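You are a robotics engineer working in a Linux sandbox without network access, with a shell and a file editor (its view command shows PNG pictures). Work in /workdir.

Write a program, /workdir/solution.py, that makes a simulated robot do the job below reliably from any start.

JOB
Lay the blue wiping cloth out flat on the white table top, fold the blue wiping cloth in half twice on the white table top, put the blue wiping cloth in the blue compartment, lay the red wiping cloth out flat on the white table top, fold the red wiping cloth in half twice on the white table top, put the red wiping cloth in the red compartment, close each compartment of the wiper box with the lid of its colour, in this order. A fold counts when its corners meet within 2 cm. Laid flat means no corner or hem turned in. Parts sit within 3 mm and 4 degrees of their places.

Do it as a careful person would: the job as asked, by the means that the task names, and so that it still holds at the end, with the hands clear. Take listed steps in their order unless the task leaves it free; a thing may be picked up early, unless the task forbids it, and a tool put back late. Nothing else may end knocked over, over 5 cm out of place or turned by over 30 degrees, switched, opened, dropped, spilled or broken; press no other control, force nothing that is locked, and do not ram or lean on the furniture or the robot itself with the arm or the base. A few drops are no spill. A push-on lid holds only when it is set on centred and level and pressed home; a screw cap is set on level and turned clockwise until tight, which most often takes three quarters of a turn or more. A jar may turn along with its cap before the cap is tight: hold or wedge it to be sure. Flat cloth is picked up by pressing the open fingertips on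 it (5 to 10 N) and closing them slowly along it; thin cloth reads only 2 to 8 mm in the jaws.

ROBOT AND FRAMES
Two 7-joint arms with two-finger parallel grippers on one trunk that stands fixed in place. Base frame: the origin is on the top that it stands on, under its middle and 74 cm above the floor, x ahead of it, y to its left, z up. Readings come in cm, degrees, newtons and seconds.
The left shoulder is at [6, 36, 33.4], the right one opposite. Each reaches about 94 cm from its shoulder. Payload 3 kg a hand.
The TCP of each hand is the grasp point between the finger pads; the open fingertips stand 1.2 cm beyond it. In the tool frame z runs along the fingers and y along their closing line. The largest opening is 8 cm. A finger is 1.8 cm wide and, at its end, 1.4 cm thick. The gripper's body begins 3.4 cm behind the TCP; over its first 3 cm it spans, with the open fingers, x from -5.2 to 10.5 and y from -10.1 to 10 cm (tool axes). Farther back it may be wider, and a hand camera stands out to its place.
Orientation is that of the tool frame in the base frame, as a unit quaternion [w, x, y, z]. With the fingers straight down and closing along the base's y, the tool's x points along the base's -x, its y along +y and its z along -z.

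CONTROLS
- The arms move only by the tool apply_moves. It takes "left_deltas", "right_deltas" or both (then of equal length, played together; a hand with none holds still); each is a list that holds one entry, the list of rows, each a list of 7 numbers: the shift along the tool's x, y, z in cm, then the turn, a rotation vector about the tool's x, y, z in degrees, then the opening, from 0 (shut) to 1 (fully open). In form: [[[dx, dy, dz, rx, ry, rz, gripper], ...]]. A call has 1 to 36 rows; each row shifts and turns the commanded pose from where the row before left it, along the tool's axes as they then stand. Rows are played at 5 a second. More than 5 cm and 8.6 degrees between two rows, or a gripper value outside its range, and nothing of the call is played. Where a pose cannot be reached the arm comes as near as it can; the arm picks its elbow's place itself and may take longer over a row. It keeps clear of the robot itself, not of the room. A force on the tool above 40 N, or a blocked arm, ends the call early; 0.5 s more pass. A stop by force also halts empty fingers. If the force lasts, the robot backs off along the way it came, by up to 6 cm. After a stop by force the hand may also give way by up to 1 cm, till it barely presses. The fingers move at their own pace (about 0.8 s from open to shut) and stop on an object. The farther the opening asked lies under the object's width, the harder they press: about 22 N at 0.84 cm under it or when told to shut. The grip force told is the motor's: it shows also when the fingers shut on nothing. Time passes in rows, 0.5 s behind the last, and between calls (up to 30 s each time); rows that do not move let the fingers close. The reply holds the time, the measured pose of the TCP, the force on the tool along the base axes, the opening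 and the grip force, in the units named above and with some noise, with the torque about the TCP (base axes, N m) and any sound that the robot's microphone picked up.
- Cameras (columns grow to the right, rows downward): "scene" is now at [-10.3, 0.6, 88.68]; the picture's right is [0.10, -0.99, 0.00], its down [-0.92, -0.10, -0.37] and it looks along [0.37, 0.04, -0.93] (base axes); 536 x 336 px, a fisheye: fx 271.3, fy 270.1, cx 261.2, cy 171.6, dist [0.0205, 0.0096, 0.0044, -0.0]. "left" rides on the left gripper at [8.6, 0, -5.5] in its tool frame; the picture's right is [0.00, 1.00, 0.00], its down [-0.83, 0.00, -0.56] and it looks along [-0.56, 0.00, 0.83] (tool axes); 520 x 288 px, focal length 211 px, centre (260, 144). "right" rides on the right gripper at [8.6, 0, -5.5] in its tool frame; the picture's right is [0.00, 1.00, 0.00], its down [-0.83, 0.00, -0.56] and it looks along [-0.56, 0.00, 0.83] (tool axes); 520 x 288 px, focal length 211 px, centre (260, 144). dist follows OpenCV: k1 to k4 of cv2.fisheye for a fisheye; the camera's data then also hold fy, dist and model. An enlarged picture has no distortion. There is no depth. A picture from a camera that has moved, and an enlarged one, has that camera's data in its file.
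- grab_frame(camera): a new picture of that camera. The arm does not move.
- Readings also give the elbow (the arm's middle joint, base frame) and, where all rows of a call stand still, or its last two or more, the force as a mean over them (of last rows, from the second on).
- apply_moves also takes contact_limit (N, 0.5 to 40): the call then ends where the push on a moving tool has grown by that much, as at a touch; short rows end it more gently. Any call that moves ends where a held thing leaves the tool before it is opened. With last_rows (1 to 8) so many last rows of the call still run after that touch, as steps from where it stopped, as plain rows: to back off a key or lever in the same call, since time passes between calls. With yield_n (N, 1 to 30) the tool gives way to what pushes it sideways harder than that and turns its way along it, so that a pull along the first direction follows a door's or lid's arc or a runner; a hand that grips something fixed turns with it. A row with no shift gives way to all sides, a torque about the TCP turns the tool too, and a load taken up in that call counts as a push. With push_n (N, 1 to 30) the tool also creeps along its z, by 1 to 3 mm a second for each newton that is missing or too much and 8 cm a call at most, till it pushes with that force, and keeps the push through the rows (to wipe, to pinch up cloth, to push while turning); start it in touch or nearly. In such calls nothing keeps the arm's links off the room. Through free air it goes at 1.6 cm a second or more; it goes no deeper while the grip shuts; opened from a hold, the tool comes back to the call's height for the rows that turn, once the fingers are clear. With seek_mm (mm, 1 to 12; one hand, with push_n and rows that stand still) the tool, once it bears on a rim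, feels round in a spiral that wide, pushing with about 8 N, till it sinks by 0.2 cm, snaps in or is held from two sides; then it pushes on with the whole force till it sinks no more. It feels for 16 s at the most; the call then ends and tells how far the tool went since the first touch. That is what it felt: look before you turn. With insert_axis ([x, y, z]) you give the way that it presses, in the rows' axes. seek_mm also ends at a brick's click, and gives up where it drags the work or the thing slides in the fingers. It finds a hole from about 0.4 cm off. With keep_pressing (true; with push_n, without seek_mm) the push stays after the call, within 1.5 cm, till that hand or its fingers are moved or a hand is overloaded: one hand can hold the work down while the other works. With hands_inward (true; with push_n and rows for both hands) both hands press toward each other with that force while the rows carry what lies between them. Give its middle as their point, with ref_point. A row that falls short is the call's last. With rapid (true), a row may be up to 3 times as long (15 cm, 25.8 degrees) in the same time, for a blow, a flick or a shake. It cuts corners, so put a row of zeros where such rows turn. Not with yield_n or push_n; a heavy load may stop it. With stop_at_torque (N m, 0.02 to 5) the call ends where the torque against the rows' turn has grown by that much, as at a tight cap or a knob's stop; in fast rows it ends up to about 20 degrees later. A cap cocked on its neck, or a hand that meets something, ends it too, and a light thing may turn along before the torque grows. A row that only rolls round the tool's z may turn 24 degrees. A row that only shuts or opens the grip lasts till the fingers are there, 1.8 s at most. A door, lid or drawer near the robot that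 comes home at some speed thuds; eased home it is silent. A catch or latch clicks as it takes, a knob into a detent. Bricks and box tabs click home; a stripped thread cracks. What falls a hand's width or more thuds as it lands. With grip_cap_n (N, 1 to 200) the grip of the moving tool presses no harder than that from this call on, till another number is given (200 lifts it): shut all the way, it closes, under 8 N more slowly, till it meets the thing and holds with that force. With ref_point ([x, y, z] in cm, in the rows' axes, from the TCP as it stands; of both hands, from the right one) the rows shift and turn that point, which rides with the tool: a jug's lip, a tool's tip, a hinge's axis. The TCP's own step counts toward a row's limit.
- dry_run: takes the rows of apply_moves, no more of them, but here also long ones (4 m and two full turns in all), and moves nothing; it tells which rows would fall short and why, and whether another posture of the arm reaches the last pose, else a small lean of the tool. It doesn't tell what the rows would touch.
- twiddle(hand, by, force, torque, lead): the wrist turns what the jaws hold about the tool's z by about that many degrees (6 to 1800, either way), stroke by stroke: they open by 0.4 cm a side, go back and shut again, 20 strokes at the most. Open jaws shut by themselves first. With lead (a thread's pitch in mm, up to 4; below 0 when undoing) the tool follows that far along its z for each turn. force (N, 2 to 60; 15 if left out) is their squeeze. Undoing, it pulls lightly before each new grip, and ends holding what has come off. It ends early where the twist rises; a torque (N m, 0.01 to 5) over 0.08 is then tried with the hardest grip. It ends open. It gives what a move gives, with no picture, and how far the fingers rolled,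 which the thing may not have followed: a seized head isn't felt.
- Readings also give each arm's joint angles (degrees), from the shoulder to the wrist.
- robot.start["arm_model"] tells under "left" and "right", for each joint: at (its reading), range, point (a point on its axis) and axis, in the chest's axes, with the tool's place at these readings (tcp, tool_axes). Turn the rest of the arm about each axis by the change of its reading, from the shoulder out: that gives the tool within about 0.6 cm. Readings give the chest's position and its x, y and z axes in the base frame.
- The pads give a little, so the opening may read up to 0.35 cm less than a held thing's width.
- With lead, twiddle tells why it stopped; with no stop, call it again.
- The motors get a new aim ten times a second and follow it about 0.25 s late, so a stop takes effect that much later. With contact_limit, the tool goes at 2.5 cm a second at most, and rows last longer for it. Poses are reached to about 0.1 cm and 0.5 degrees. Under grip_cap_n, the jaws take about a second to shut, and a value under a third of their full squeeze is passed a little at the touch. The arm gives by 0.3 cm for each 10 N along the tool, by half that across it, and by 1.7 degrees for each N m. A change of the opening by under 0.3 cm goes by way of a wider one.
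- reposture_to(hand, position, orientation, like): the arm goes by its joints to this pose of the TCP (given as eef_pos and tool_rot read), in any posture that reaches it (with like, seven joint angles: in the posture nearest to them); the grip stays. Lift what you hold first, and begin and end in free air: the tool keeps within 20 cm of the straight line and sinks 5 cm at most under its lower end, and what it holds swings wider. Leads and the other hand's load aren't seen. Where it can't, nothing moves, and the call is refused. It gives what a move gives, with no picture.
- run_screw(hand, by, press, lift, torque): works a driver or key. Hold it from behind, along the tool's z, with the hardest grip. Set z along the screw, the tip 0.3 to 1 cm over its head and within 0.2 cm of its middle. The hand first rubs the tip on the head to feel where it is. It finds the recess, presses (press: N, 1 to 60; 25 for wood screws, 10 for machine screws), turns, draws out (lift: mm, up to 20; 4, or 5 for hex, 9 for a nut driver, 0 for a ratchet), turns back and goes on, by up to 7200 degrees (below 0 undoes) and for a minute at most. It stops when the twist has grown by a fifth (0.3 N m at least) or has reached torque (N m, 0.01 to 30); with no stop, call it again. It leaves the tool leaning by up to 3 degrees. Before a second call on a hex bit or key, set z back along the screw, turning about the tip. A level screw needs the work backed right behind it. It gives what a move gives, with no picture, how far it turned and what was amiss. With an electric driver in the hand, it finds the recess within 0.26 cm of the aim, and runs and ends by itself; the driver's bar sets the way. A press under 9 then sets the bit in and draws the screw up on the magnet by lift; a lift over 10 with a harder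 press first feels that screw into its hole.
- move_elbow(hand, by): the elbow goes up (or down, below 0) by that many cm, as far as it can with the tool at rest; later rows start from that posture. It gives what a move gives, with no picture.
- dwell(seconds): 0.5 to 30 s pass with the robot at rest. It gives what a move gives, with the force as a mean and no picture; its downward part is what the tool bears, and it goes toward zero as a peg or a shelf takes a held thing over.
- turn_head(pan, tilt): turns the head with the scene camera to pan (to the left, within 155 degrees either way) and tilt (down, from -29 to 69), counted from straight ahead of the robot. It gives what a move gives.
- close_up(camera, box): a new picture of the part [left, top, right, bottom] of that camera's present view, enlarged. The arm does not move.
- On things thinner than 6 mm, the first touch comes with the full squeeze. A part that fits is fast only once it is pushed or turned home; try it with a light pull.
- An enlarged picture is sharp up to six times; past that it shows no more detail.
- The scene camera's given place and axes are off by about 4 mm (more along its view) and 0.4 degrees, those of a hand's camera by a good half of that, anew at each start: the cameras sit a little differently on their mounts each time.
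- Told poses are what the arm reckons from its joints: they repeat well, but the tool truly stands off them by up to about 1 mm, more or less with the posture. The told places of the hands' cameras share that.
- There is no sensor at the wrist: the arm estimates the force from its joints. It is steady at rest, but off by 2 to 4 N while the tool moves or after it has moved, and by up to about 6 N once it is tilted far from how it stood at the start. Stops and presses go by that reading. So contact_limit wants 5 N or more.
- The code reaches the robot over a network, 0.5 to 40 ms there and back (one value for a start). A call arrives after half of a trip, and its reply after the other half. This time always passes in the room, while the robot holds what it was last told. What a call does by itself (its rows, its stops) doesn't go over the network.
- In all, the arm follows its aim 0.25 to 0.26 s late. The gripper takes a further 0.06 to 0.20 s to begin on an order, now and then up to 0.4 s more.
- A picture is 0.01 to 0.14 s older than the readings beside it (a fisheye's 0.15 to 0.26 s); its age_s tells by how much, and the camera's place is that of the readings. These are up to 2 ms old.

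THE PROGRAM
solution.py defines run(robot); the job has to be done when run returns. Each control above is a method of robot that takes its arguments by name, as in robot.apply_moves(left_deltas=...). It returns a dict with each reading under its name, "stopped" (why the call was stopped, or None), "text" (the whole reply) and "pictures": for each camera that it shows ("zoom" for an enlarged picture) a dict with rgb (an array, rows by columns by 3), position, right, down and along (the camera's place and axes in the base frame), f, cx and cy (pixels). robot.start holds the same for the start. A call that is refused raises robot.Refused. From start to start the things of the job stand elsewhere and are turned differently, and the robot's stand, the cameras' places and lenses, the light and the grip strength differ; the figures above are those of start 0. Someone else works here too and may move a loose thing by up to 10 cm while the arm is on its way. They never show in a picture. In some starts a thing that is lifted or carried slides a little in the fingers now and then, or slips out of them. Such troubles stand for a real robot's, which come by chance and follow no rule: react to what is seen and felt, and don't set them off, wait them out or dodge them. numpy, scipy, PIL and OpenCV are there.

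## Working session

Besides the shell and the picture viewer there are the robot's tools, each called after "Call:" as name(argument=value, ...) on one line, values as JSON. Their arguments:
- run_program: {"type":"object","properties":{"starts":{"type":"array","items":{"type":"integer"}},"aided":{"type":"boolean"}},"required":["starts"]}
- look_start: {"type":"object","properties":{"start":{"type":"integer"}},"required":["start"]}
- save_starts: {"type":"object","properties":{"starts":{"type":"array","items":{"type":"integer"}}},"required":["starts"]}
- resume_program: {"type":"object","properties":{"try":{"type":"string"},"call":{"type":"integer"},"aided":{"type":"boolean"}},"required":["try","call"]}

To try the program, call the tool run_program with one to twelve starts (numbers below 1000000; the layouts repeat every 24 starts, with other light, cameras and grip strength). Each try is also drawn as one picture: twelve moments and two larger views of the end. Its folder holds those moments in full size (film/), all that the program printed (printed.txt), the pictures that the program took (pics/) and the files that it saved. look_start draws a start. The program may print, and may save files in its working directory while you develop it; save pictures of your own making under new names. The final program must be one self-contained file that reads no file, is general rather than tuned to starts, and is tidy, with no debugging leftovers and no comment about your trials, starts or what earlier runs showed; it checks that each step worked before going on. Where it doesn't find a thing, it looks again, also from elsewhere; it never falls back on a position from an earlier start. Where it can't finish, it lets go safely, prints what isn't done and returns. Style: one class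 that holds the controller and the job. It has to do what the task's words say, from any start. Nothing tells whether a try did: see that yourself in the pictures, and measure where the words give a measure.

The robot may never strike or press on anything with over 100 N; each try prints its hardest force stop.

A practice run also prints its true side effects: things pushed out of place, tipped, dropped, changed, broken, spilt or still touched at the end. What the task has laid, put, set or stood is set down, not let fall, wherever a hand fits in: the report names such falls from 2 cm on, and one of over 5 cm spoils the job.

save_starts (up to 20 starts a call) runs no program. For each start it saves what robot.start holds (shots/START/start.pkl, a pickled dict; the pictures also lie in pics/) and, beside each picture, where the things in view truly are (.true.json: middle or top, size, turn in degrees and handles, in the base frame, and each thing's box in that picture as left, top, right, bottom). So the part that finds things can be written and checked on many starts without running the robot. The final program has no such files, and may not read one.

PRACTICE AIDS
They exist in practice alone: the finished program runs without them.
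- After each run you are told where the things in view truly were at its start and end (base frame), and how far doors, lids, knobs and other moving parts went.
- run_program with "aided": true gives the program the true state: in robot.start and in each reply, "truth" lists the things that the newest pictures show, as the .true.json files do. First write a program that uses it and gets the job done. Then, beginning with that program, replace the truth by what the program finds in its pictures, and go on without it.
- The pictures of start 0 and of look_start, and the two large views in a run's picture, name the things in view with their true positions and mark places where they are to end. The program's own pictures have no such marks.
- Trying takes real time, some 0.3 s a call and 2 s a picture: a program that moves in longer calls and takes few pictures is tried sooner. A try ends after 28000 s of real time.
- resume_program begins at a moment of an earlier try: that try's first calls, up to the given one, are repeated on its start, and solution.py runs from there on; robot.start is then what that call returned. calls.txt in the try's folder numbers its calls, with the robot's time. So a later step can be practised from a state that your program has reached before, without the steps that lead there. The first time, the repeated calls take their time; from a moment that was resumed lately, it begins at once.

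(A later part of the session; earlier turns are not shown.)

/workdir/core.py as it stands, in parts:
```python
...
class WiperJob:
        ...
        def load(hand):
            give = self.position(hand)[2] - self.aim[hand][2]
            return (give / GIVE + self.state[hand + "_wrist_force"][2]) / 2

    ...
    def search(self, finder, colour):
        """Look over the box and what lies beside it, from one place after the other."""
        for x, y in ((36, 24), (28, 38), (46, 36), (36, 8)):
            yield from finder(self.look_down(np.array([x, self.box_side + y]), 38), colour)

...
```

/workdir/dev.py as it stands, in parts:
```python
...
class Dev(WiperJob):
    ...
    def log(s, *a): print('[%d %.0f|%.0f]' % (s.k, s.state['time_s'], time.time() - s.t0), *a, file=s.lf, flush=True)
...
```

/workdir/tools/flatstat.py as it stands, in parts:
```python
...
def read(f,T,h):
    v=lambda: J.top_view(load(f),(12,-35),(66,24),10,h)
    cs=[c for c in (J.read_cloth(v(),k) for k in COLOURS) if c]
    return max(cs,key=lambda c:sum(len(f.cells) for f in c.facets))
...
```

```bash
cd /workdir && cat > tools/sc.py <<'E'
import sys,glob,re
for d in sorted(glob.glob(f'/workdir/runs/{sys.argv[1]}_*')):
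    L=open(d+'/log.txt').read().split('\n'); e=[l.split()[4] for l in L if '>> edge' in l]
    for i,l in enumerate(L):
        if '>> stow' in l and any('>> seat' in m for m in L[i-6:i]) and not any('>> stow' in m for m in L[i-3:i]):
            j=max(k for k in range(i) if '>> seat' in L[k])
            a=[m for m in L[j:i] if 'app l' in m]
            print(d[-4:],e,L[j].split()[4][:6],*[m.split()[4] for m in a],a[1].split()[-1],l.split()[4:6])
E
python3 tools/sc.py 094; python3 tools/sc.py 099; show(){ awk -v a=$2 -v b=$3 '{k=substr($1,2)+0; if(k>=a&&k<=b)print}' runs/099_start$1/log.txt | cut -c1-170; }; show 5049 343 358; python3 - <<'E'
import pickle,glob
s=pickle.load(open(sorted(glob.glob('/workdir/shots/*/start.pkl'))[0],'rb'))
for h in ('right',):
    m=s['arm_model'][h]
    print(m if not isinstance(m,dict) else {k:v for k,v in m.items()})
E
```

```text
4008 ['61.85'] [48.18 [62.95,9.44,9.89] [62.93,9.31,0.51] [62.63,9.31,1.86] [9,67,20,63,-5,88,-65] ['True', '0.9']
4009 ['61.85'] [48.24 [63.09,6.45,10.14] [62.9,6.4,0.6] [62.59,6.39,1.9] [11,70,21,58,-4,89,-64] ['True', '0.46']
4009 ['61.85'] [28.63 [63.25,7.59,10.19] [62.77,7.6,1.4] [62.47,7.57,2.64] [22,85,18,26,-17,113,-66] ['True', '0.42']
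4010 ['62.00'] [48.38 [63.14,10.44,10.24] [63.1,10.38,0.47] [62.8,10.4,1.79] [4,68,25,64,-10,87,-64] ['True', '1.1']
4010 ['62.00'] [28.75 [63.16,9.76,10.07] [63.04,9.66,0.59] [62.72,9.59,1.84] [18,78,17,40,-17,106,-66] ['True', '0.48']
4011 ['61.95'] [48.38 [63.03,8.48,9.91] [63.04,8.49,0.49] [62.75,8.49,1.8] [9,69,21,60,-6,89,-65] ['True', '0.88']
4011 ['61.95'] [28.78 [63.12,11.67,10.01] [62.92,11.71,0.33] [60.8,11.78,-0.32] [13,75,22,48,-21,103,-65] ['False', '5.54']
4011 ['61.95'] [28.75 [62.98,11.68,9.81] [63.09,11.65,0.55] [62.76,11.67,1.75] [16,75,16,47,-16,103,-67] ['True', '1.09']
4012 ['61.90'] [48.2, [62.6,9.75,10.01] [63.01,9.91,0.46] [62.71,9.94,1.85] [8,67,21,63,-6,88,-66] ['True', '0.7']
4012 ['61.90'] [28.63 [62.94,8.89,10.1] [63.0,8.87,0.5] [62.67,8.79,1.79] [20,82,16,34,-16,109,-67] ['True', '0.54']
4013 ['61.90'] [48.25 [62.95,6.53,10.0] [63.02,6.56,0.44] [62.7,6.55,1.97] [11,70,20,57,-4,90,-64] ['True', '0.45']
4013 ['61.90'] [28.64 [63.11,10.38,9.98] [62.91,10.4,0.53] [62.57,10.38,1.8] [18,77,16,44,-16,105,-67] ['True', '0.48']
4014 ['61.95'] [48.3, [63.02,12.44,9.81] [63.07,12.47,0.51] [62.78,12.45,1.87] [2,66,26,68,-11,86,-65] ['True', '0.84']
4015 ['61.90'] [48.25 [63.35,8.29,10.2] [63.05,8.1,0.53] [62.68,8.2,1.82] [4,71,31,61,-14,89,-60] ['True', '0.54']
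4016 ['61.95'] [48.27 [63.09,10.3,10.13] [63.11,10.21,0.48] [62.84,10.27,1.9] [4,68,26,64,-10,88,-64] ['True', '1.19']
4016 ['61.95'] [28.68 [63.26,8.3,9.77] [62.9,8.22,0.56] [62.7,8.07,1.81] [21,84,18,28,-18,111,-66] ['True', '0.49']
4017 ['61.95'] [48.27 [62.91,8.82,9.86] [63.06,8.8,0.56] [62.79,8.78,1.87] [6,69,26,61,-10,89,-63] ['True', '1.14']
4017 ['61.95'] [28.66 [62.87,8.33,9.93] [62.98,8.41,0.61] [62.73,8.37,1.86] [23,85,13,27,-14,112,-68] ['True', '0.77']
4019 ['61.80'] [48.24 [62.74,7.37,10.09] [62.89,7.47,0.54] [62.66,7.48,1.95] [10,69,20,60,-4,88,-65] ['True', '0.55']
4019 ['61.80'] [28.63 [62.97,9.43,10.31] [62.84,9.34,0.51] [62.52,9.32,1.8] [19,78,16,40,-15,106,-66] ['True', '0.65']
5040 ['62.00'] [48.33 [63.04,9.05,9.92] [63.07,9.06,0.65] [62.76,9.08,1.95] [9,68,20,62,-5,88,-65] ['True', '0.58']
5040 ['62.00'] [28.75 [63.0,9.19,9.93] [63.03,9.28,0.46] [62.76,9.2,1.86] [19,81,17,36,-17,108,-66] ['True', '0.49']
5041 ['61.95'] [48.36 [63.04,9.95,9.77] [63.12,9.86,0.54] [62.82,9.82,1.88] [8,68,21,63,-6,88,-65] ['True', '0.5']
5041 ['61.95'] [28.73 [62.92,9.88,9.88] [62.93,10.02,0.48] [62.68,9.95,1.89] [18,78,16,42,-16,106,-66] ['True', '0.48']
5042 ['62.05'] [48.4, [63.04,8.76,9.96] [63.1,8.8,0.56] [62.88,8.84,1.94] [9,68,20,62,-5,88,-65] ['True', '0.58']
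5042 ['62.05'] [28.79 [63.12,8.9,10.03] [63.06,8.98,0.45] [62.76,8.89,1.87] [20,81,17,35,-16,108,-66] ['True', '0.46']
5043 ['61.95'] [48.29 [62.95,7.75,10.37] [62.98,7.75,0.46] [62.71,7.77,1.9] [10,69,21,60,-5,89,-65] ['True', '0.43']
5043 ['61.95'] [28.67 [62.91,8.04,9.75] [62.72,8.1,0.52] [60.75,8.01,-0.18] [26,83,1,29,-2,110,-70] ['False', '5.66']
5043 ['61.95'] [28.71 [62.96,8.01,9.9] [62.8,8.14,0.63] [62.63,8.03,1.91] [27,84,-2,29,1,111,-71] ['True', '0.5']
5044 ['61.95'] [48.29 [62.9,8.94,9.76] [62.99,8.89,0.57] [62.68,8.89,1.92] [9,68,20,62,-5,88,-65] ['True', '0.45']
5044 ['61.95'] [28.71 [62.85,8.58,10.15] [62.99,8.81,0.52] [62.72,8.79,1.83] [20,82,16,34,-16,109,-67] ['True', '1.15']
5045 ['61.95'] [48.33 [62.86,7.76,9.99] [62.92,7.65,0.47] [62.64,7.61,1.9] [10,69,20,59,-5,89,-65] ['True', '0.82']
5045 ['61.95'] [28.74 [63.09,7.75,10.17] [62.79,7.82,1.36] [62.51,7.84,2.66] [24,83,11,29,-11,112,-68] ['True', '0.79']
5046 ['62.10'] [48.41 [63.1,8.64,9.93] [63.25,8.76,0.58] [62.94,8.72,1.9] [9,69,21,60,-6,89,-65] ['True', '0.58']
5046 ['62.10'] [28.78 [63.38,8.8,10.07] [63.02,8.72,0.37] [60.9,8.83,-0.2] [22,86,16,26,-16,112,-68] ['False', '5.62']
5046 ['62.10'] [28.78 [63.13,9.11,9.84] [63.12,9.06,0.44] [62.86,9.06,1.75] [19,82,20,34,-20,109,-66] ['True', '0.54']
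5047 ['61.90'] [48.23 [62.93,8.27,10.12] [63.02,8.2,0.56] [62.73,8.17,1.88] [6,70,26,60,-9,89,-63] ['True', '0.54']
5047 ['61.90'] [28.61 [63.13,8.25,9.87] [62.87,8.27,0.53] [60.72,8.27,-0.19] [22,85,16,28,-16,112,-67] ['False', '5.65']
5047 ['61.90'] [28.61 [62.85,8.15,9.82] [62.73,8.32,0.51] [62.5,8.23,1.81] [21,86,21,27,-21,112,-66] ['True', '0.78']
5048 ['61.85'] [48.17 [63.0,8.23,9.82] [62.97,8.08,0.54] [62.69,8.1,1.87] [10,68,20,60,-5,88,-64] ['True', '0.83']
5048 ['61.85'] [28.59 [63.02,8.13,9.91] [62.66,8.13,0.5] [60.71,8.02,-0.08] [24,82,7,32,-8,109,-68] ['False', '5.9']
5048 ['61.85'] [28.59 [62.91,8.04,9.99] [62.74,8.01,0.52] [62.52,7.92,1.79] [24,86,9,26,-10,112,-69] ['True', '0.58']
5049 ['61.95'] [48.32 [63.06,7.9,9.77] [63.06,7.8,0.54] [62.75,7.77,1.91] [5,72,30,59,-14,90,-61] ['True', '0.64']
5049 ['61.95'] [28.71 [62.85,7.76,10.26] [62.73,7.93,0.51] [60.83,7.85,-0.18] [34,88,-30,25,27,114,-76] ['False', '5.7']
5049 ['61.95'] [28.73 [63.12,7.85,10.13] [62.78,7.86,0.55] [60.76,7.76,-0.23] [26,84,1,28,-2,110,-70] ['False', '5.63']
5049 ['61.95'] [28.72 [63.06,7.81,10.02] [62.78,7.97,0.52] [60.76,7.91,-0.2] [26,86,4,24,-5,112,-69] ['False', '5.73']
5050 ['61.90'] [48.23 [62.9,8.85,10.07] [63.01,8.71,0.46] [62.68,8.74,1.87] [9,68,21,62,-5,88,-65] ['True', '0.53']
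5050 ['61.90'] [28.61 [62.91,8.88,10.05] [62.97,8.78,0.41] [62.7,8.74,1.84] [20,83,17,32,-17,110,-67] ['True', '0.49']
5051 ['62.00'] [48.29 [62.93,8.14,9.98] [63.03,8.13,0.49] [62.77,8.16,1.81] [10,69,21,59,-5,90,-65] ['True', '0.48']
5051 ['62.00'] [28.72 [63.01,8.34,9.86] [63.05,8.49,0.62] [62.83,8.33,2.0] [21,85,20,28,-20,112,-66] ['True', '0.48']
[343 718|2147] app l [39.89,6.31,14.84] F [0.0,0.0,-1.0] w 7.78 q [6,3,35,147,-5,30,2]
[345 718|2149] >> pad True [6.6,7.4,7.3,7.5,94.6,1.4,-3.3,1.3] open 0.26 top 2.0 pair 0.9 all 1.1 [[43.7,0.9,1.1],[44.2,1.4,0.3],[43.8,1.3,0.1],[44.5,1.4,1.0]]
[346 720|2150] app l [52.46,-5.4,9.83] F [-1.0,2.0,-2.0] w 6.98 q [17,35,26,110,-23,40,13]
[347 721|2153] app l [52.44,-5.47,2.91] F [0.0,2.0,-1.0] w 6.98 q [19,43,22,108,-28,34,17]
[348 723|2157] app l [52.17,-5.53,1.66] F [1.0,3.0,-0.0] w 6.98 q [20,45,22,108,-28,33,17]
[349 723|2159] app l [52.18,-5.58,1.61] F [-0.0,4.0,3.0] w 6.98 q [20,45,22,108,-29,33,17]
[350 724|2162] app l [52.16,-5.58,1.59] F [0.0,4.0,4.0] w 6.98 q [20,45,22,108,-29,33,17]
[351 732|2189] app l [57.43,7.93,4.05] F [-1.0,0.0,-1.0] w 6.98 q [5,37,22,117,-27,30,2]
[352 736|2193] app l [46.62,61.99,17.23] F [1.0,0.0,-2.0] w 3.97 q [-57,4,24,141,-3,35,-120]
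[353 737|2194] rep l [46.98,61.95,16.99] F [0.0,0.0,-2.0] w 3.97 q [-36,5,4,140,-1,35,-122]
[354 737|2196] > survey 26.866669 61.95
[355 737|2197] >> see v29 area 201 [6] open 0.24 top 1.8 pair 0.9 all 1.1 [[49.1,14.4,1.0],[49.6,14.9,0.3],[49.2,14.9,0.1],[49.9,14.9,0.9]]
[356 741|2200] app l [60.21,7.68,21.22] F [-0.0,3.0,-2.0] w 7.97 q [15,39,11,78,7,94,24]
{'at': [19.38, 10.92, 5.3, 101.18, -1.09, 67.96, 25.0], 'range': [[-164.0, 164.0], [-99.0, 99.0], [-164.0, 164.0], [6.0, 174.0], [-164.0, 164.0], [-33.0, 179.0], [-209.0, 119.0]], 'point': [[6.0, -36.0, 0.0], [6.0, -36.0, 0.0], [11.65, -34.01, 31.03], [19.0, -30.62, 29.48], [54.14, -14.42, 22.71], [54.14, -14.42, 22.71], [62.11, -10.7, 12.0]], 'axis': [[0.0, 0.0, 1.0], [-0.3318, 0.9434, 0.0], [0.1787, 0.0628, 0.9819], [-0.4159, 0.9092, 0.0175], [0.8401, 0.3915, -0.3754], [-0.4224, 0.9064, -0.0001], [-0.0002, -0.0001, -1.0]], 'slides': [False, False, False, False, False, False, False], 'tcp': [62.11, -10.7, 2.0], 'tool_axes': [[-1.0, 0.0003, 0.0002], [0.0003, 1.0, -0.0001], [-0.0002, -0.0001, -1.0]]}
```

```bash
cd /workdir && cat > tools/q4.py <<'E'
import sys,glob,re,json,numpy as np
for run in sys.argv[1:]:
  for d in sorted(glob.glob(f'/workdir/runs/{run}_*')):
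    try: L=open(d+'/log.txt').read().split('\n')
    except: continue
    last=-9
    for i,l in enumerate(L):
        m=re.search(r'^\[(\d+) .*app (.) (\S+) F .* w (\S+) q (\S+)',l)
        if m:
            q=json.loads(m[5]); k=int(m[1])
            if q[3]>=171 or q[1]<-35:
                if k>last+3: print(d[13:],k,m[2],m[3],m[4],q)
                last=k
        if 'blocked' in l: print('   BLOCK',d[13:],l[:110])
E
python3 tools/q4.py 08? 09?; grep -h -i "board" -r shots/0/*.json shots/0/pics/*.json 2>/dev/null | head -3; ls shots | head -3; ls shots/0
```

```text
/082_start3005 104 r [66.61,-9.31,30.46] 0.22 [135, -53, -96, 105, -54, 60, -37]
/082_start3006 55 l [29.04,12.04,9.81] 4.03 [-28, -6, 82, 175, 10, -6, 18]
/082_start3006 85 l [65.93,10.6,30.46] 0.23 [133, -50, -96, 107, -53, 59, -36]
/082_start3008 90 r [30.89,-16.75,10.01] 4.03 [11, -7, 32, 173, 18, 10, -13]
/082_start3008 134 r [30.61,-19.83,10.1] 3.79 [0, -11, 40, 172, 8, 21, -48]
/091_start3012 254 l [28.58,43.01,12.07] 2.98 [-10, -17, -6, 172, -10, 44, -7]
/091_start3013 183 r [27.75,-12.11,9.96] 4.0 [-9, -9, 60, 174, -13, 3, 63]
/091_start3013 291 l [28.82,43.04,11.95] 3.04 [-9, -16, -7, 172, -10, 44, -6]
/091_start3015 80 r [30.9,-17.88,10.06] 3.99 [10, -8, 31, 173, 16, 13, -26]
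/091_start3015 109 l [65.86,8.31,30.44] 0.21 [136, -52, -95, 105, -55, 60, -31]
/091_start3015 148 r [31.93,-19.59,10.09] 3.81 [8, -8, 28, 171, 3, 18, -54]
/091_start3016 275 l [28.65,43.07,11.94] 2.99 [-16, -16, 1, 172, -7, 43, -9]
/091_start3017 234 l [28.71,42.96,12.03] 3.0 [-9, -16, -7, 172, -10, 45, -6]
/091_start3018 37 r [26.63,-19.57,2.48] 3.23 [10, 13, 16, 172, -28, 2, -24]
/091_start3019 54 l [28.77,9.93,10.07] 3.95 [-33, -5, 91, 172, 18, -5, 8]
   BLOCK /091_start3019 [316 660|1681] >> STOP stopped in row 3 (right hand): the arm was blocked (arm near the robot's body); the com
/091_start3019 317 r [33.34,-12.95,35.96] 0.22 [67, -45, -28, 153, -14, 62, 29]
/091_start3020 254 r [31.95,-14.5,10.17] 4.03 [6, -4, 39, 171, 19, 6, -14]
/091_start3020 275 l [26.16,14.12,10.2] 4.03 [-7, -17, 76, 174, 54, 12, 20]
/091_start3020 360 l [29.28,12.58,10.09] 4.03 [-21, -11, 71, 174, -11, 0, 58]
/091_start3020 378 l [26.4,13.54,9.82] 4.03 [-11, -15, 77, 174, 40, 10, 29]
/091_start3022 57 l [29.18,11.08,2.05] 3.94 [-56, -38, 127, 155, 100, 24, -44]
/091_start3022 254 l [28.63,42.85,12.13] 2.94 [-9, -17, -6, 172, -10, 45, -7]
/091_start3023 209 l [30.8,10.3,2.36] 0.23 [140, -48, -123, 153, -84, 27, 3]
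/091_start3023 267 l [28.71,42.71,12.15] 2.96 [-8, -17, -7, 172, -10, 45, -6]
/094_start4009 290 l [28.26,41.38,4.03] 0.42 [-53, 6, 36, 171, -22, 25, 5]
/094_start4010 54 l [24.58,10.65,9.84] 4.0 [6, -8, 58, 174, 23, 6, 16]
/094_start4010 309 l [28.58,43.03,11.99] 2.96 [-12, -16, -3, 172, -8, 44, -8]
/094_start4011 208 l [65.91,8.83,30.4] 0.22 [135, -51, -96, 106, -53, 58, -35]
/094_start4011 309 l [28.74,43.09,12.22] 2.96 [-11, -17, -4, 172, -9, 45, -8]
/094_start4012 316 l [28.65,42.97,11.94] 2.98 [-12, -16, -3, 172, -8, 44, -8]
/094_start4013 55 r [29.01,-17.43,10.06] 4.0 [-8, -13, 64, 174, 54, 11, -24]
/094_start4013 81 l [65.9,9.43,30.44] 0.26 [135, -45, -100, 107, -47, 54, -37]
/094_start4013 258 l [28.45,42.99,12.18] 3.01 [-12, -17, -3, 172, -8, 45, -8]
/094_start4015 151 r [33.87,-20.01,10.02] 3.98 [4, -6, 31, 171, 17, 11, -26]
/094_start4015 357 r [65.88,-12.08,30.44] 0.2 [130, -53, -93, 108, -56, 60, -37]
/094_start4016 328 l [28.45,42.91,12.08] 3.02 [-15, -17, 1, 172, -7, 44, -8]
/094_start4017 276 l [28.77,42.98,12.14] 2.98 [-3, -17, -13, 172, -13, 45, -4]
/094_start4019 55 r [29.57,-16.82,10.03] 4.0 [-1, -10, 53, 174, 41, 10, -30]
/094_start4019 179 l [27.93,8.19,10.25] 3.98 [-9, -1, 62, 171, 2, -3, 0]
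   BLOCK /094_start4019 [182 391|1062] >> STOP stopped in row 3 (left hand): the arm was blocked (arm near the other arm); the command
/094_start4019 271 l [28.5,42.83,11.93] 3.02 [-12, -16, -2, 172, -8, 44, -8]
/096_start3 19 l [28.59,42.68,12.04] 2.94 [-26, -17, 14, 172, -1, 44, -12]
/099_start5040 52 r [28.74,-15.96,10.08] 4.01 [3, -10, 50, 174, 37, 11, -17]
/099_start5040 142 r [45.69,18.5,41.15] 0.24 [-78, -45, 103, 75, 44, 92, -58]
/099_start5040 153 r [65.86,-17.67,26.62] 0.24 [-94, -44, 101, 112, 50, 58, -99]
/099_start5040 182 r [26.58,-9.97,2.21] 4.01 [-44, -43, 126, 156, 96, 22, 6]
/099_start5040 273 l [28.84,43.02,12.07] 3.03 [-12, -16, -2, 172, -8, 44, -8]
/099_start5041 53 l [28.44,11.49,10.16] 3.96 [-20, -8, 80, 173, 28, -1, 14]
/099_start5041 114 r [65.93,-8.03,30.44] 0.24 [138, -46, -100, 106, -48, 55, -39]
/099_start5041 308 l [28.72,42.95,12.19] 2.98 [-13, -17, -2, 172, -8, 45, -8]
/099_start5042 296 l [28.69,42.95,11.97] 2.99 [-12, -16, -4, 172, -9, 44, -7]
/099_start5043 161 r [27.92,-15.9,10.12] 4.05 [0, -12, 56, 174, 42, 13, -33]
   BLOCK /099_start5043 [164 337|946] >> STOP stopped in row 1 (right hand): the arm was blocked (upper arm on something outside); the
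   BLOCK /099_start5043 [165 339|949] >> STOP stopped in row 1 (right hand): the arm was blocked; the commanded pose is now the measur
/099_start5043 178 r [28.18,-15.89,9.97] 3.97 [1, -11, 54, 174, 40, 12, -31]
   BLOCK /099_start5043 [181 365|980] >> STOP stopped in row 1 (right hand): the arm was blocked (upper arm on something outside); the
   BLOCK /099_start5043 [182 366|981] >> STOP stopped in row 1 (right hand): the arm was blocked (upper arm on something outside); the
/099_start5043 195 r [28.57,-15.72,10.06] 3.97 [3, -10, 52, 174, 39, 10, -31]
   BLOCK /099_start5043 [198 391|1017] >> STOP stopped in row 1 (right hand): the arm was blocked (upper arm on something outside); th
   BLOCK /099_start5043 [199 393|1020] >> STOP stopped in row 1 (right hand): the arm was blocked; the commanded pose is now the measu
/099_start5043 249 r [65.94,-10.28,30.43] 0.22 [134, -46, -99, 107, -48, 56, -33]
/099_start5043 352 l [28.75,43.06,12.11] 3.02 [14, -19, -33, 171, -22, 47, 2]
/099_start5044 284 l [28.79,43.12,11.86] 3.01 [-13, -16, -2, 172, -8, 43, -8]
/099_start5045 252 l [28.54,41.34,4.17] 0.46 [6, 5, -17, 171, -6, 25, -6]
/099_start5046 263 l [28.85,42.99,12.17] 3.02 [-20, -17, 6, 172, -4, 44, -10]
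/099_start5047 162 r [28.3,-16.79,9.99] 4.05 [1, -12, 51, 174, 33, 16, -14]
/099_start5047 379 l [28.62,43.14,12.16] 3.04 [-18, -16, 3, 172, -6, 45, -10]
/099_start5048 305 l [28.54,42.83,12.02] 3.02 [-2, -17, -14, 172, -13, 45, -4]
/099_start5049 284 r [31.1,-18.07,10.03] 3.97 [11, -8, 30, 173, 16, 14, -19]
/099_start5050 295 l [28.66,42.93,12.08] 3.0 [-12, -16, -3, 172, -8, 45, -7]
/099_start5051 54 r [29.75,-15.7,9.99] 3.96 [9, -7, 42, 173, 37, 8, -34]
/099_start5051 315 l [28.79,43.14,12.04] 3.0 [-13, -16, -2, 172, -9, 44, -8]
0
1
10
pics
start.pkl
```

View /workdir/runs/099_start5043/film.png

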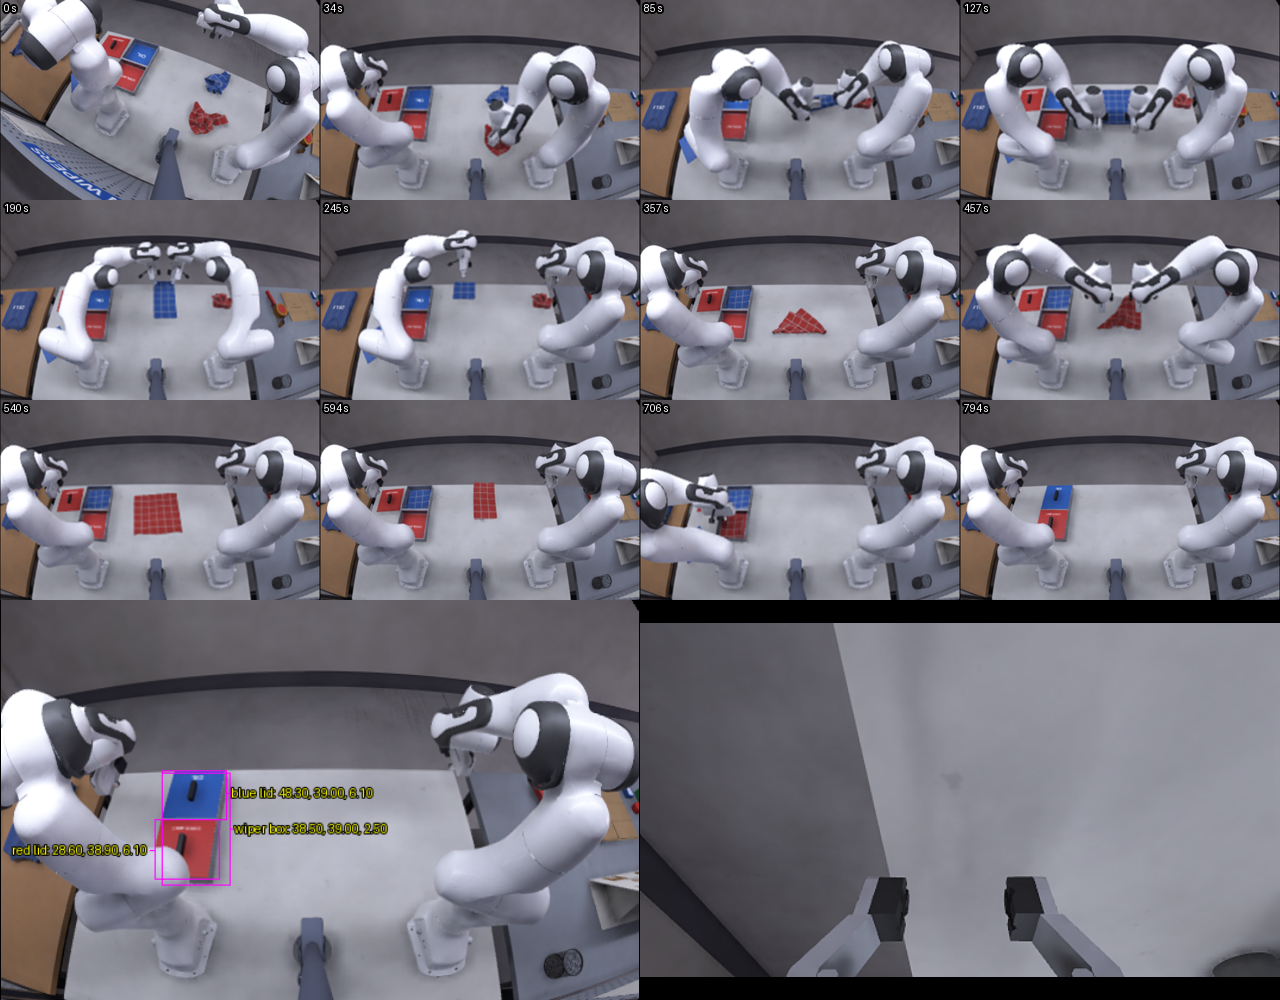

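```bash
cd /workdir && cat tools/padpics.py; cat > tools/hc.py <<'E'
import sys,glob,re,json,numpy as np
def C(l): m=re.search(r'all \S+ (\[\[.*\]\])',l); return np.array(json.loads(m[1])) if m else None
rows=[]
for run in sys.argv[1:]:
  for d in sorted(glob.glob(f'/workdir/runs/{run}_*')):
    L=open(d+'/log.txt').read().split('\n'); prev=None; pin=None; pos={}; fold=False
    for l in L:
        m=re.search(r'app (.) (\S+) F .* w (\S+) q',l)
        if m: pos[m[1]]=(np.array(json.loads(m[2])),float(m[3]))
        if '>> fold' in l: fold=True
        if '>> pinch True' in l and l.count(' w')==2 and not fold: pin=dict(pos)
        if '>> see' in l:
            c=C(l); a=int(re.search(r'area (\d+)',l)[1])
            if pin and prev is not None and a>760 and c is not None:
                idx=[np.argmin(np.linalg.norm(prev[:,:2]-pin[h][0][:2],axis=1)) for h in 'rl']
                now=[np.argmax(c[:,:2]@w) for w in ((-1,-1),(-1,1))]
                for k,h in enumerate('rl'):
                    e=prev[now[1-k],:2]-prev[now[k],:2]; n=np.linalg.norm(e); e/=n
                    v=pin[h][0][:2]-prev[now[k],:2]
                    if n>26: rows.append((k,v@e,abs(e[0]*v[1]-e[1]*v[0]),pin[h][1],prev[now[k],2],c[now[k],2],pa))
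            prev=c; pin=None; fold=False; pa=a
R=np.array(rows); print(len(R))
for j,n in enumerate(['hand','inset','depth','width','zbefore','','area']):
    if not n: continue
    o=np.argsort(R[:,j],kind='stable'); print(n,' | '.join('%.2f: %.2f (%.0f%%)'%(R[p,j].mean(),R[p,5].mean(),100*(R[p,5]>0.85).mean()) for p in np.array_split(o,6)))
E
python3 tools/hc.py 082 091 094 099
```

```text
import sys; sys.path.insert(0,'/workdir/tools'); from off import *
import re
def pics(d):
    fs=[f for f in sorted(glob.glob(d+'/pics/*.png'),key=lambda f:int(f.split('/')[-1].split('_')[0])) if '/000_' not in f]
    ks=[int(l.split()[0]) for l in open(d+'/calls.txt') if l.split()[-1] in('grab_frame','close_up')]
    assert len(ks)==len(fs),(d,len(ks),len(fs))
    return dict(zip(ks,fs))
def events(run,key):
    for d in sorted(glob.glob(f'/workdir/runs/{run}_*')):
        P=pics(d)
        for l in open(d+'/log.txt'):
            if key in l:
                m=re.search(r'all \S+ (\[\[.*\]\])',l); k=int(l.split()[0][1:])
                yield d,k,P,l,np.array(json.loads(m[1])) if m else None
def grid(ims,n):
    ims=ims+[ims[0]*0]*(-len(ims)%n); cv2.imwrite('/workdir/view/s.png',np.vstack([np.hstack(ims[i:i+n]) for i in range(0,len(ims),n)]))
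184
hand 0.00: 0.86 (35%) | 0.00: 0.51 (19%) | 0.03: 0.76 (52%) | 1.00: 0.75 (42%) | 1.00: 0.61 (23%) | 1.00: 0.79 (37%)
inset 3.84: 0.62 (29%) | 4.67: 0.69 (29%) | 4.83: 0.86 (42%) | 4.98: 0.88 (52%) | 5.17: 0.69 (33%) | 5.74: 0.55 (23%)
depth 0.32: 0.65 (35%) | 0.73: 0.79 (42%) | 0.89: 0.76 (42%) | 1.06: 0.73 (26%) | 1.26: 0.64 (33%) | 1.58: 0.71 (30%)
width 0.19: 0.70 (35%) | 0.22: 0.70 (35%) | 0.23: 0.79 (35%) | 0.24: 0.73 (26%) | 0.25: 0.69 (40%) | 0.27: 0.68 (37%)
zbefore 0.10: 0.89 (45%) | 0.10: 0.77 (35%) | 0.11: 1.00 (68%) | 0.26: 0.84 (32%) | 0.80: 0.43 (17%) | 1.62: 0.33 (10%)
area 379.68: 0.72 (35%) | 431.94: 0.62 (26%) | 496.35: 0.78 (45%) | 569.84: 0.77 (35%) | 712.93: 0.71 (37%) | 805.33: 0.69 (30%)
```

```bash
cd /workdir && cat > tools/ps2.py <<'E'
import sys,glob,re,json,numpy as np
def C(l): m=re.search(r'all \S+ (\[\[.*\]\])',l); return np.array(json.loads(m[1])) if m else None
D=lambda c: np.linalg.norm(c[:,None]-c,axis=2).max()
rec=[]
for run in sys.argv[1:]:
  for d in sorted(glob.glob(f'/workdir/runs/{run}_*')):
    n=1
    for l in open(d+'/log.txt'):
        if '>> see' in l: last=C(l)
        if '>> fold1' in l:
            c=last-last.mean(0); o=[np.argmax(c[:,:2]@w) for w in ((-1,-1),(1,-1),(1,1),(-1,1))]; flat=last[o,2]
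        if '>> strip' in l: st=C(l)[o]; n=0
        if '>> pad' in l and n==0: n=1; rec.append(dict(run=run,flat=flat,st=st,pad=C(l)[o]))
        if '>> inbox' in l: rec[-1]['box']=C(l)[o]
rec=[r for r in rec if D(r['pad'])<3]
F=np.array([r['flat'] for r in rec]); G=np.array([D(r['pad']) for r in rec]); B=np.array([D(r['box']) if 'box' in r else np.nan for r in rec]); S=np.array([np.linalg.norm(r['st'][0]-r['st'][1]) for r in rec])
print(len(rec))
for k in range(4):
    for lo,hi in ((0,.35),(.35,.75),(.75,.95),(.95,1.15),(1.15,3)):
        m=(F[:,k]>lo)&(F[:,k]<=hi)
        if m.any(): print(k,lo,m.sum(),'strip %.1f/%.1f pad %.2f/%.1f'%(S[m].mean(),S[m].max(),G[m].mean(),G[m].max()),'box',np.sort(B[m][~np.isnan(B[m])]).round(1)[-5:])
for run in sys.argv[1:]:
    print(run,np.mean([r['pad']-r['pad'][3] for r in rec if r['run']==run],0).round(2).tolist())
for dx in (0,-.2,-.4):
  for dy in (0,.25,.5):
    g=[D(r['pad']+np.outer([1,1,0,0],[dx,dy,0])) for r in rec if r['run']>'093']; b=[D(r['box']+np.outer([1,1,0,0],[-dy,dx,0])) for r in rec if 'box' in r and r['run']>'093']
    print(dx,dy,np.sort(g)[-5:].round(2),np.sort(b)[-6:].round(2))
E
python3 tools/ps2.py 091 094 099; cat tools/off.py
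```

```text
69
0 0 25 strip 0.6/1.8 pad 1.20/2.8 box [1.3 1.3 1.7 1.9 2.7]
0 0.35 21 strip 0.7/1.5 pad 1.36/2.5 box [1.6 2.  2.1 2.4 4.2]
0 0.75 7 strip 1.0/2.1 pad 1.45/1.8 box [1.1 1.1 1.3 1.6 1.9]
0 0.95 5 strip 0.6/1.1 pad 1.66/1.9 box [1.2 1.4 1.4 1.5 1.5]
0 1.15 11 strip 0.7/1.4 pad 1.47/2.1 box [1.5 1.6 1.8 1.9 1.9]
1 0 49 strip 0.6/1.4 pad 1.30/2.4 box [1.7 1.9 1.9 2.1 2.4]
1 0.35 10 strip 0.9/1.3 pad 1.31/2.1 box [1.2 1.3 1.8 1.9 2. ]
1 0.75 4 strip 1.0/1.5 pad 1.61/1.8 box [0.7 1.  1.3 1.9]
1 0.95 5 strip 1.3/2.1 pad 1.46/2.5 box [0.5 1.6 4.2]
1 1.15 1 strip 1.8/1.8 pad 2.77/2.8 box [2.7]
2 0 56 strip 0.7/2.1 pad 1.32/2.5 box [1.9 1.9 2.1 2.4 4.2]
2 0.35 7 strip 0.8/1.8 pad 1.48/2.8 box [0.8 1.4 1.4 2.  2.7]
2 0.75 2 strip 0.7/0.9 pad 1.46/1.6 box [0.9 1.9]
2 1.15 4 strip 0.5/1.0 pad 1.48/1.6 box [1.2 1.5]
3 0 20 strip 0.7/1.3 pad 1.30/2.1 box [1.5 1.5 1.8 2.  2.1]
3 0.35 21 strip 0.8/1.8 pad 1.41/2.8 box [1.6 1.9 1.9 2.7 4.2]
3 0.75 10 strip 0.8/2.1 pad 1.26/2.0 box [1.2 1.2 1.6 1.9 1.9]
3 0.95 10 strip 0.6/1.5 pad 1.48/2.4 box [1.2 1.3 1.5 1.6 2.4]
3 1.15 8 strip 0.5/1.0 pad 1.30/1.6 box [1.3 1.3 1.4 1.5 1.7]
091 [[0.58, -0.16, 1.01], [-0.01, -0.34, 0.55], [0.12, 0.07, 0.25], [0.0, 0.0, 0.0]]
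094 [[0.25, -0.36, 0.96], [-0.07, -0.48, 0.57], [0.07, 0.01, 0.36], [0.0, 0.0, 0.0]]
099 [[0.55, -0.32, 1.1], [0.08, -0.38, 0.55], [0.18, 0.01, 0.18], [0.0, 0.0, 0.0]]
0 0 [1.82 1.85 1.92 1.95 2.13] [1.87 1.88 1.94 1.94 1.98 2.06]
0 0.25 [1.72 1.76 1.88 1.89 2.13] [1.8  1.8  1.81 1.87 1.87 1.98]
0 0.5 [1.64 1.75 1.86 1.88 2.16] [1.71 1.73 1.78 1.87 1.88 1.97]
-0.2 0 [1.77 1.81 1.85 1.85 1.98] [1.87 1.9  1.93 1.98 2.01 2.13]
-0.2 0.25 [1.69 1.69 1.78 1.81 1.99] [1.81 1.81 1.84 1.87 1.87 2.05]
-0.2 0.5 [1.68 1.74 1.75 1.81 2.02] [1.73 1.75 1.76 1.8  1.87 2.06]
-0.4 0 [1.77 1.79 1.8  1.82 1.85] [1.87 1.9  1.94 2.04 2.1  2.21]
-0.4 0.25 [1.69 1.71 1.75 1.8  1.85] [1.78 1.86 1.87 1.91 1.97 2.13]
-0.4 0.5 [1.65 1.71 1.75 1.85 1.89] [1.73 1.8  1.8  1.86 1.87 2.17]
import sys; sys.path.insert(0,'/workdir')
import json, importlib, core
from core import *
def load(f):
    c=json.load(open(f[:-4]+'.json')); c={k:(np.array(v) if isinstance(v,list) else v) for k,v in c.items()}
    c['rgb']=cv2.imread(f)[:,:,::-1].copy(); return c
J=WiperJob.__new__(WiperJob); J.scene_shift=np.zeros(2); J.table_end=62; J.chance=np.random.default_rng(0); J.seats={c:SimpleNamespace(middle=np.array([x,39.]),angle=0.) for c,x in zip(COLOURS,(48.3,28.7))}
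def show(view): return np.clip(view.image*190,0,255).astype(np.uint8)[:,:,::-1].copy()
def up(im): return np.ascontiguousarray(im.transpose(1,0,2)[::-1,::-1])
import glob
def cloth_at(run,n,colour='blue'):
    """n-th close-up (1-based) of a run"""
    f=sorted(glob.glob(f'/workdir/runs/{run}/pics/*_zoom.png'),key=lambda f:int(f.split('/')[-1].split('_')[0]))[n-1]
    return J.read_cloth(J.top_view(load(f),(15,-35),(66,27),10),colour)
```

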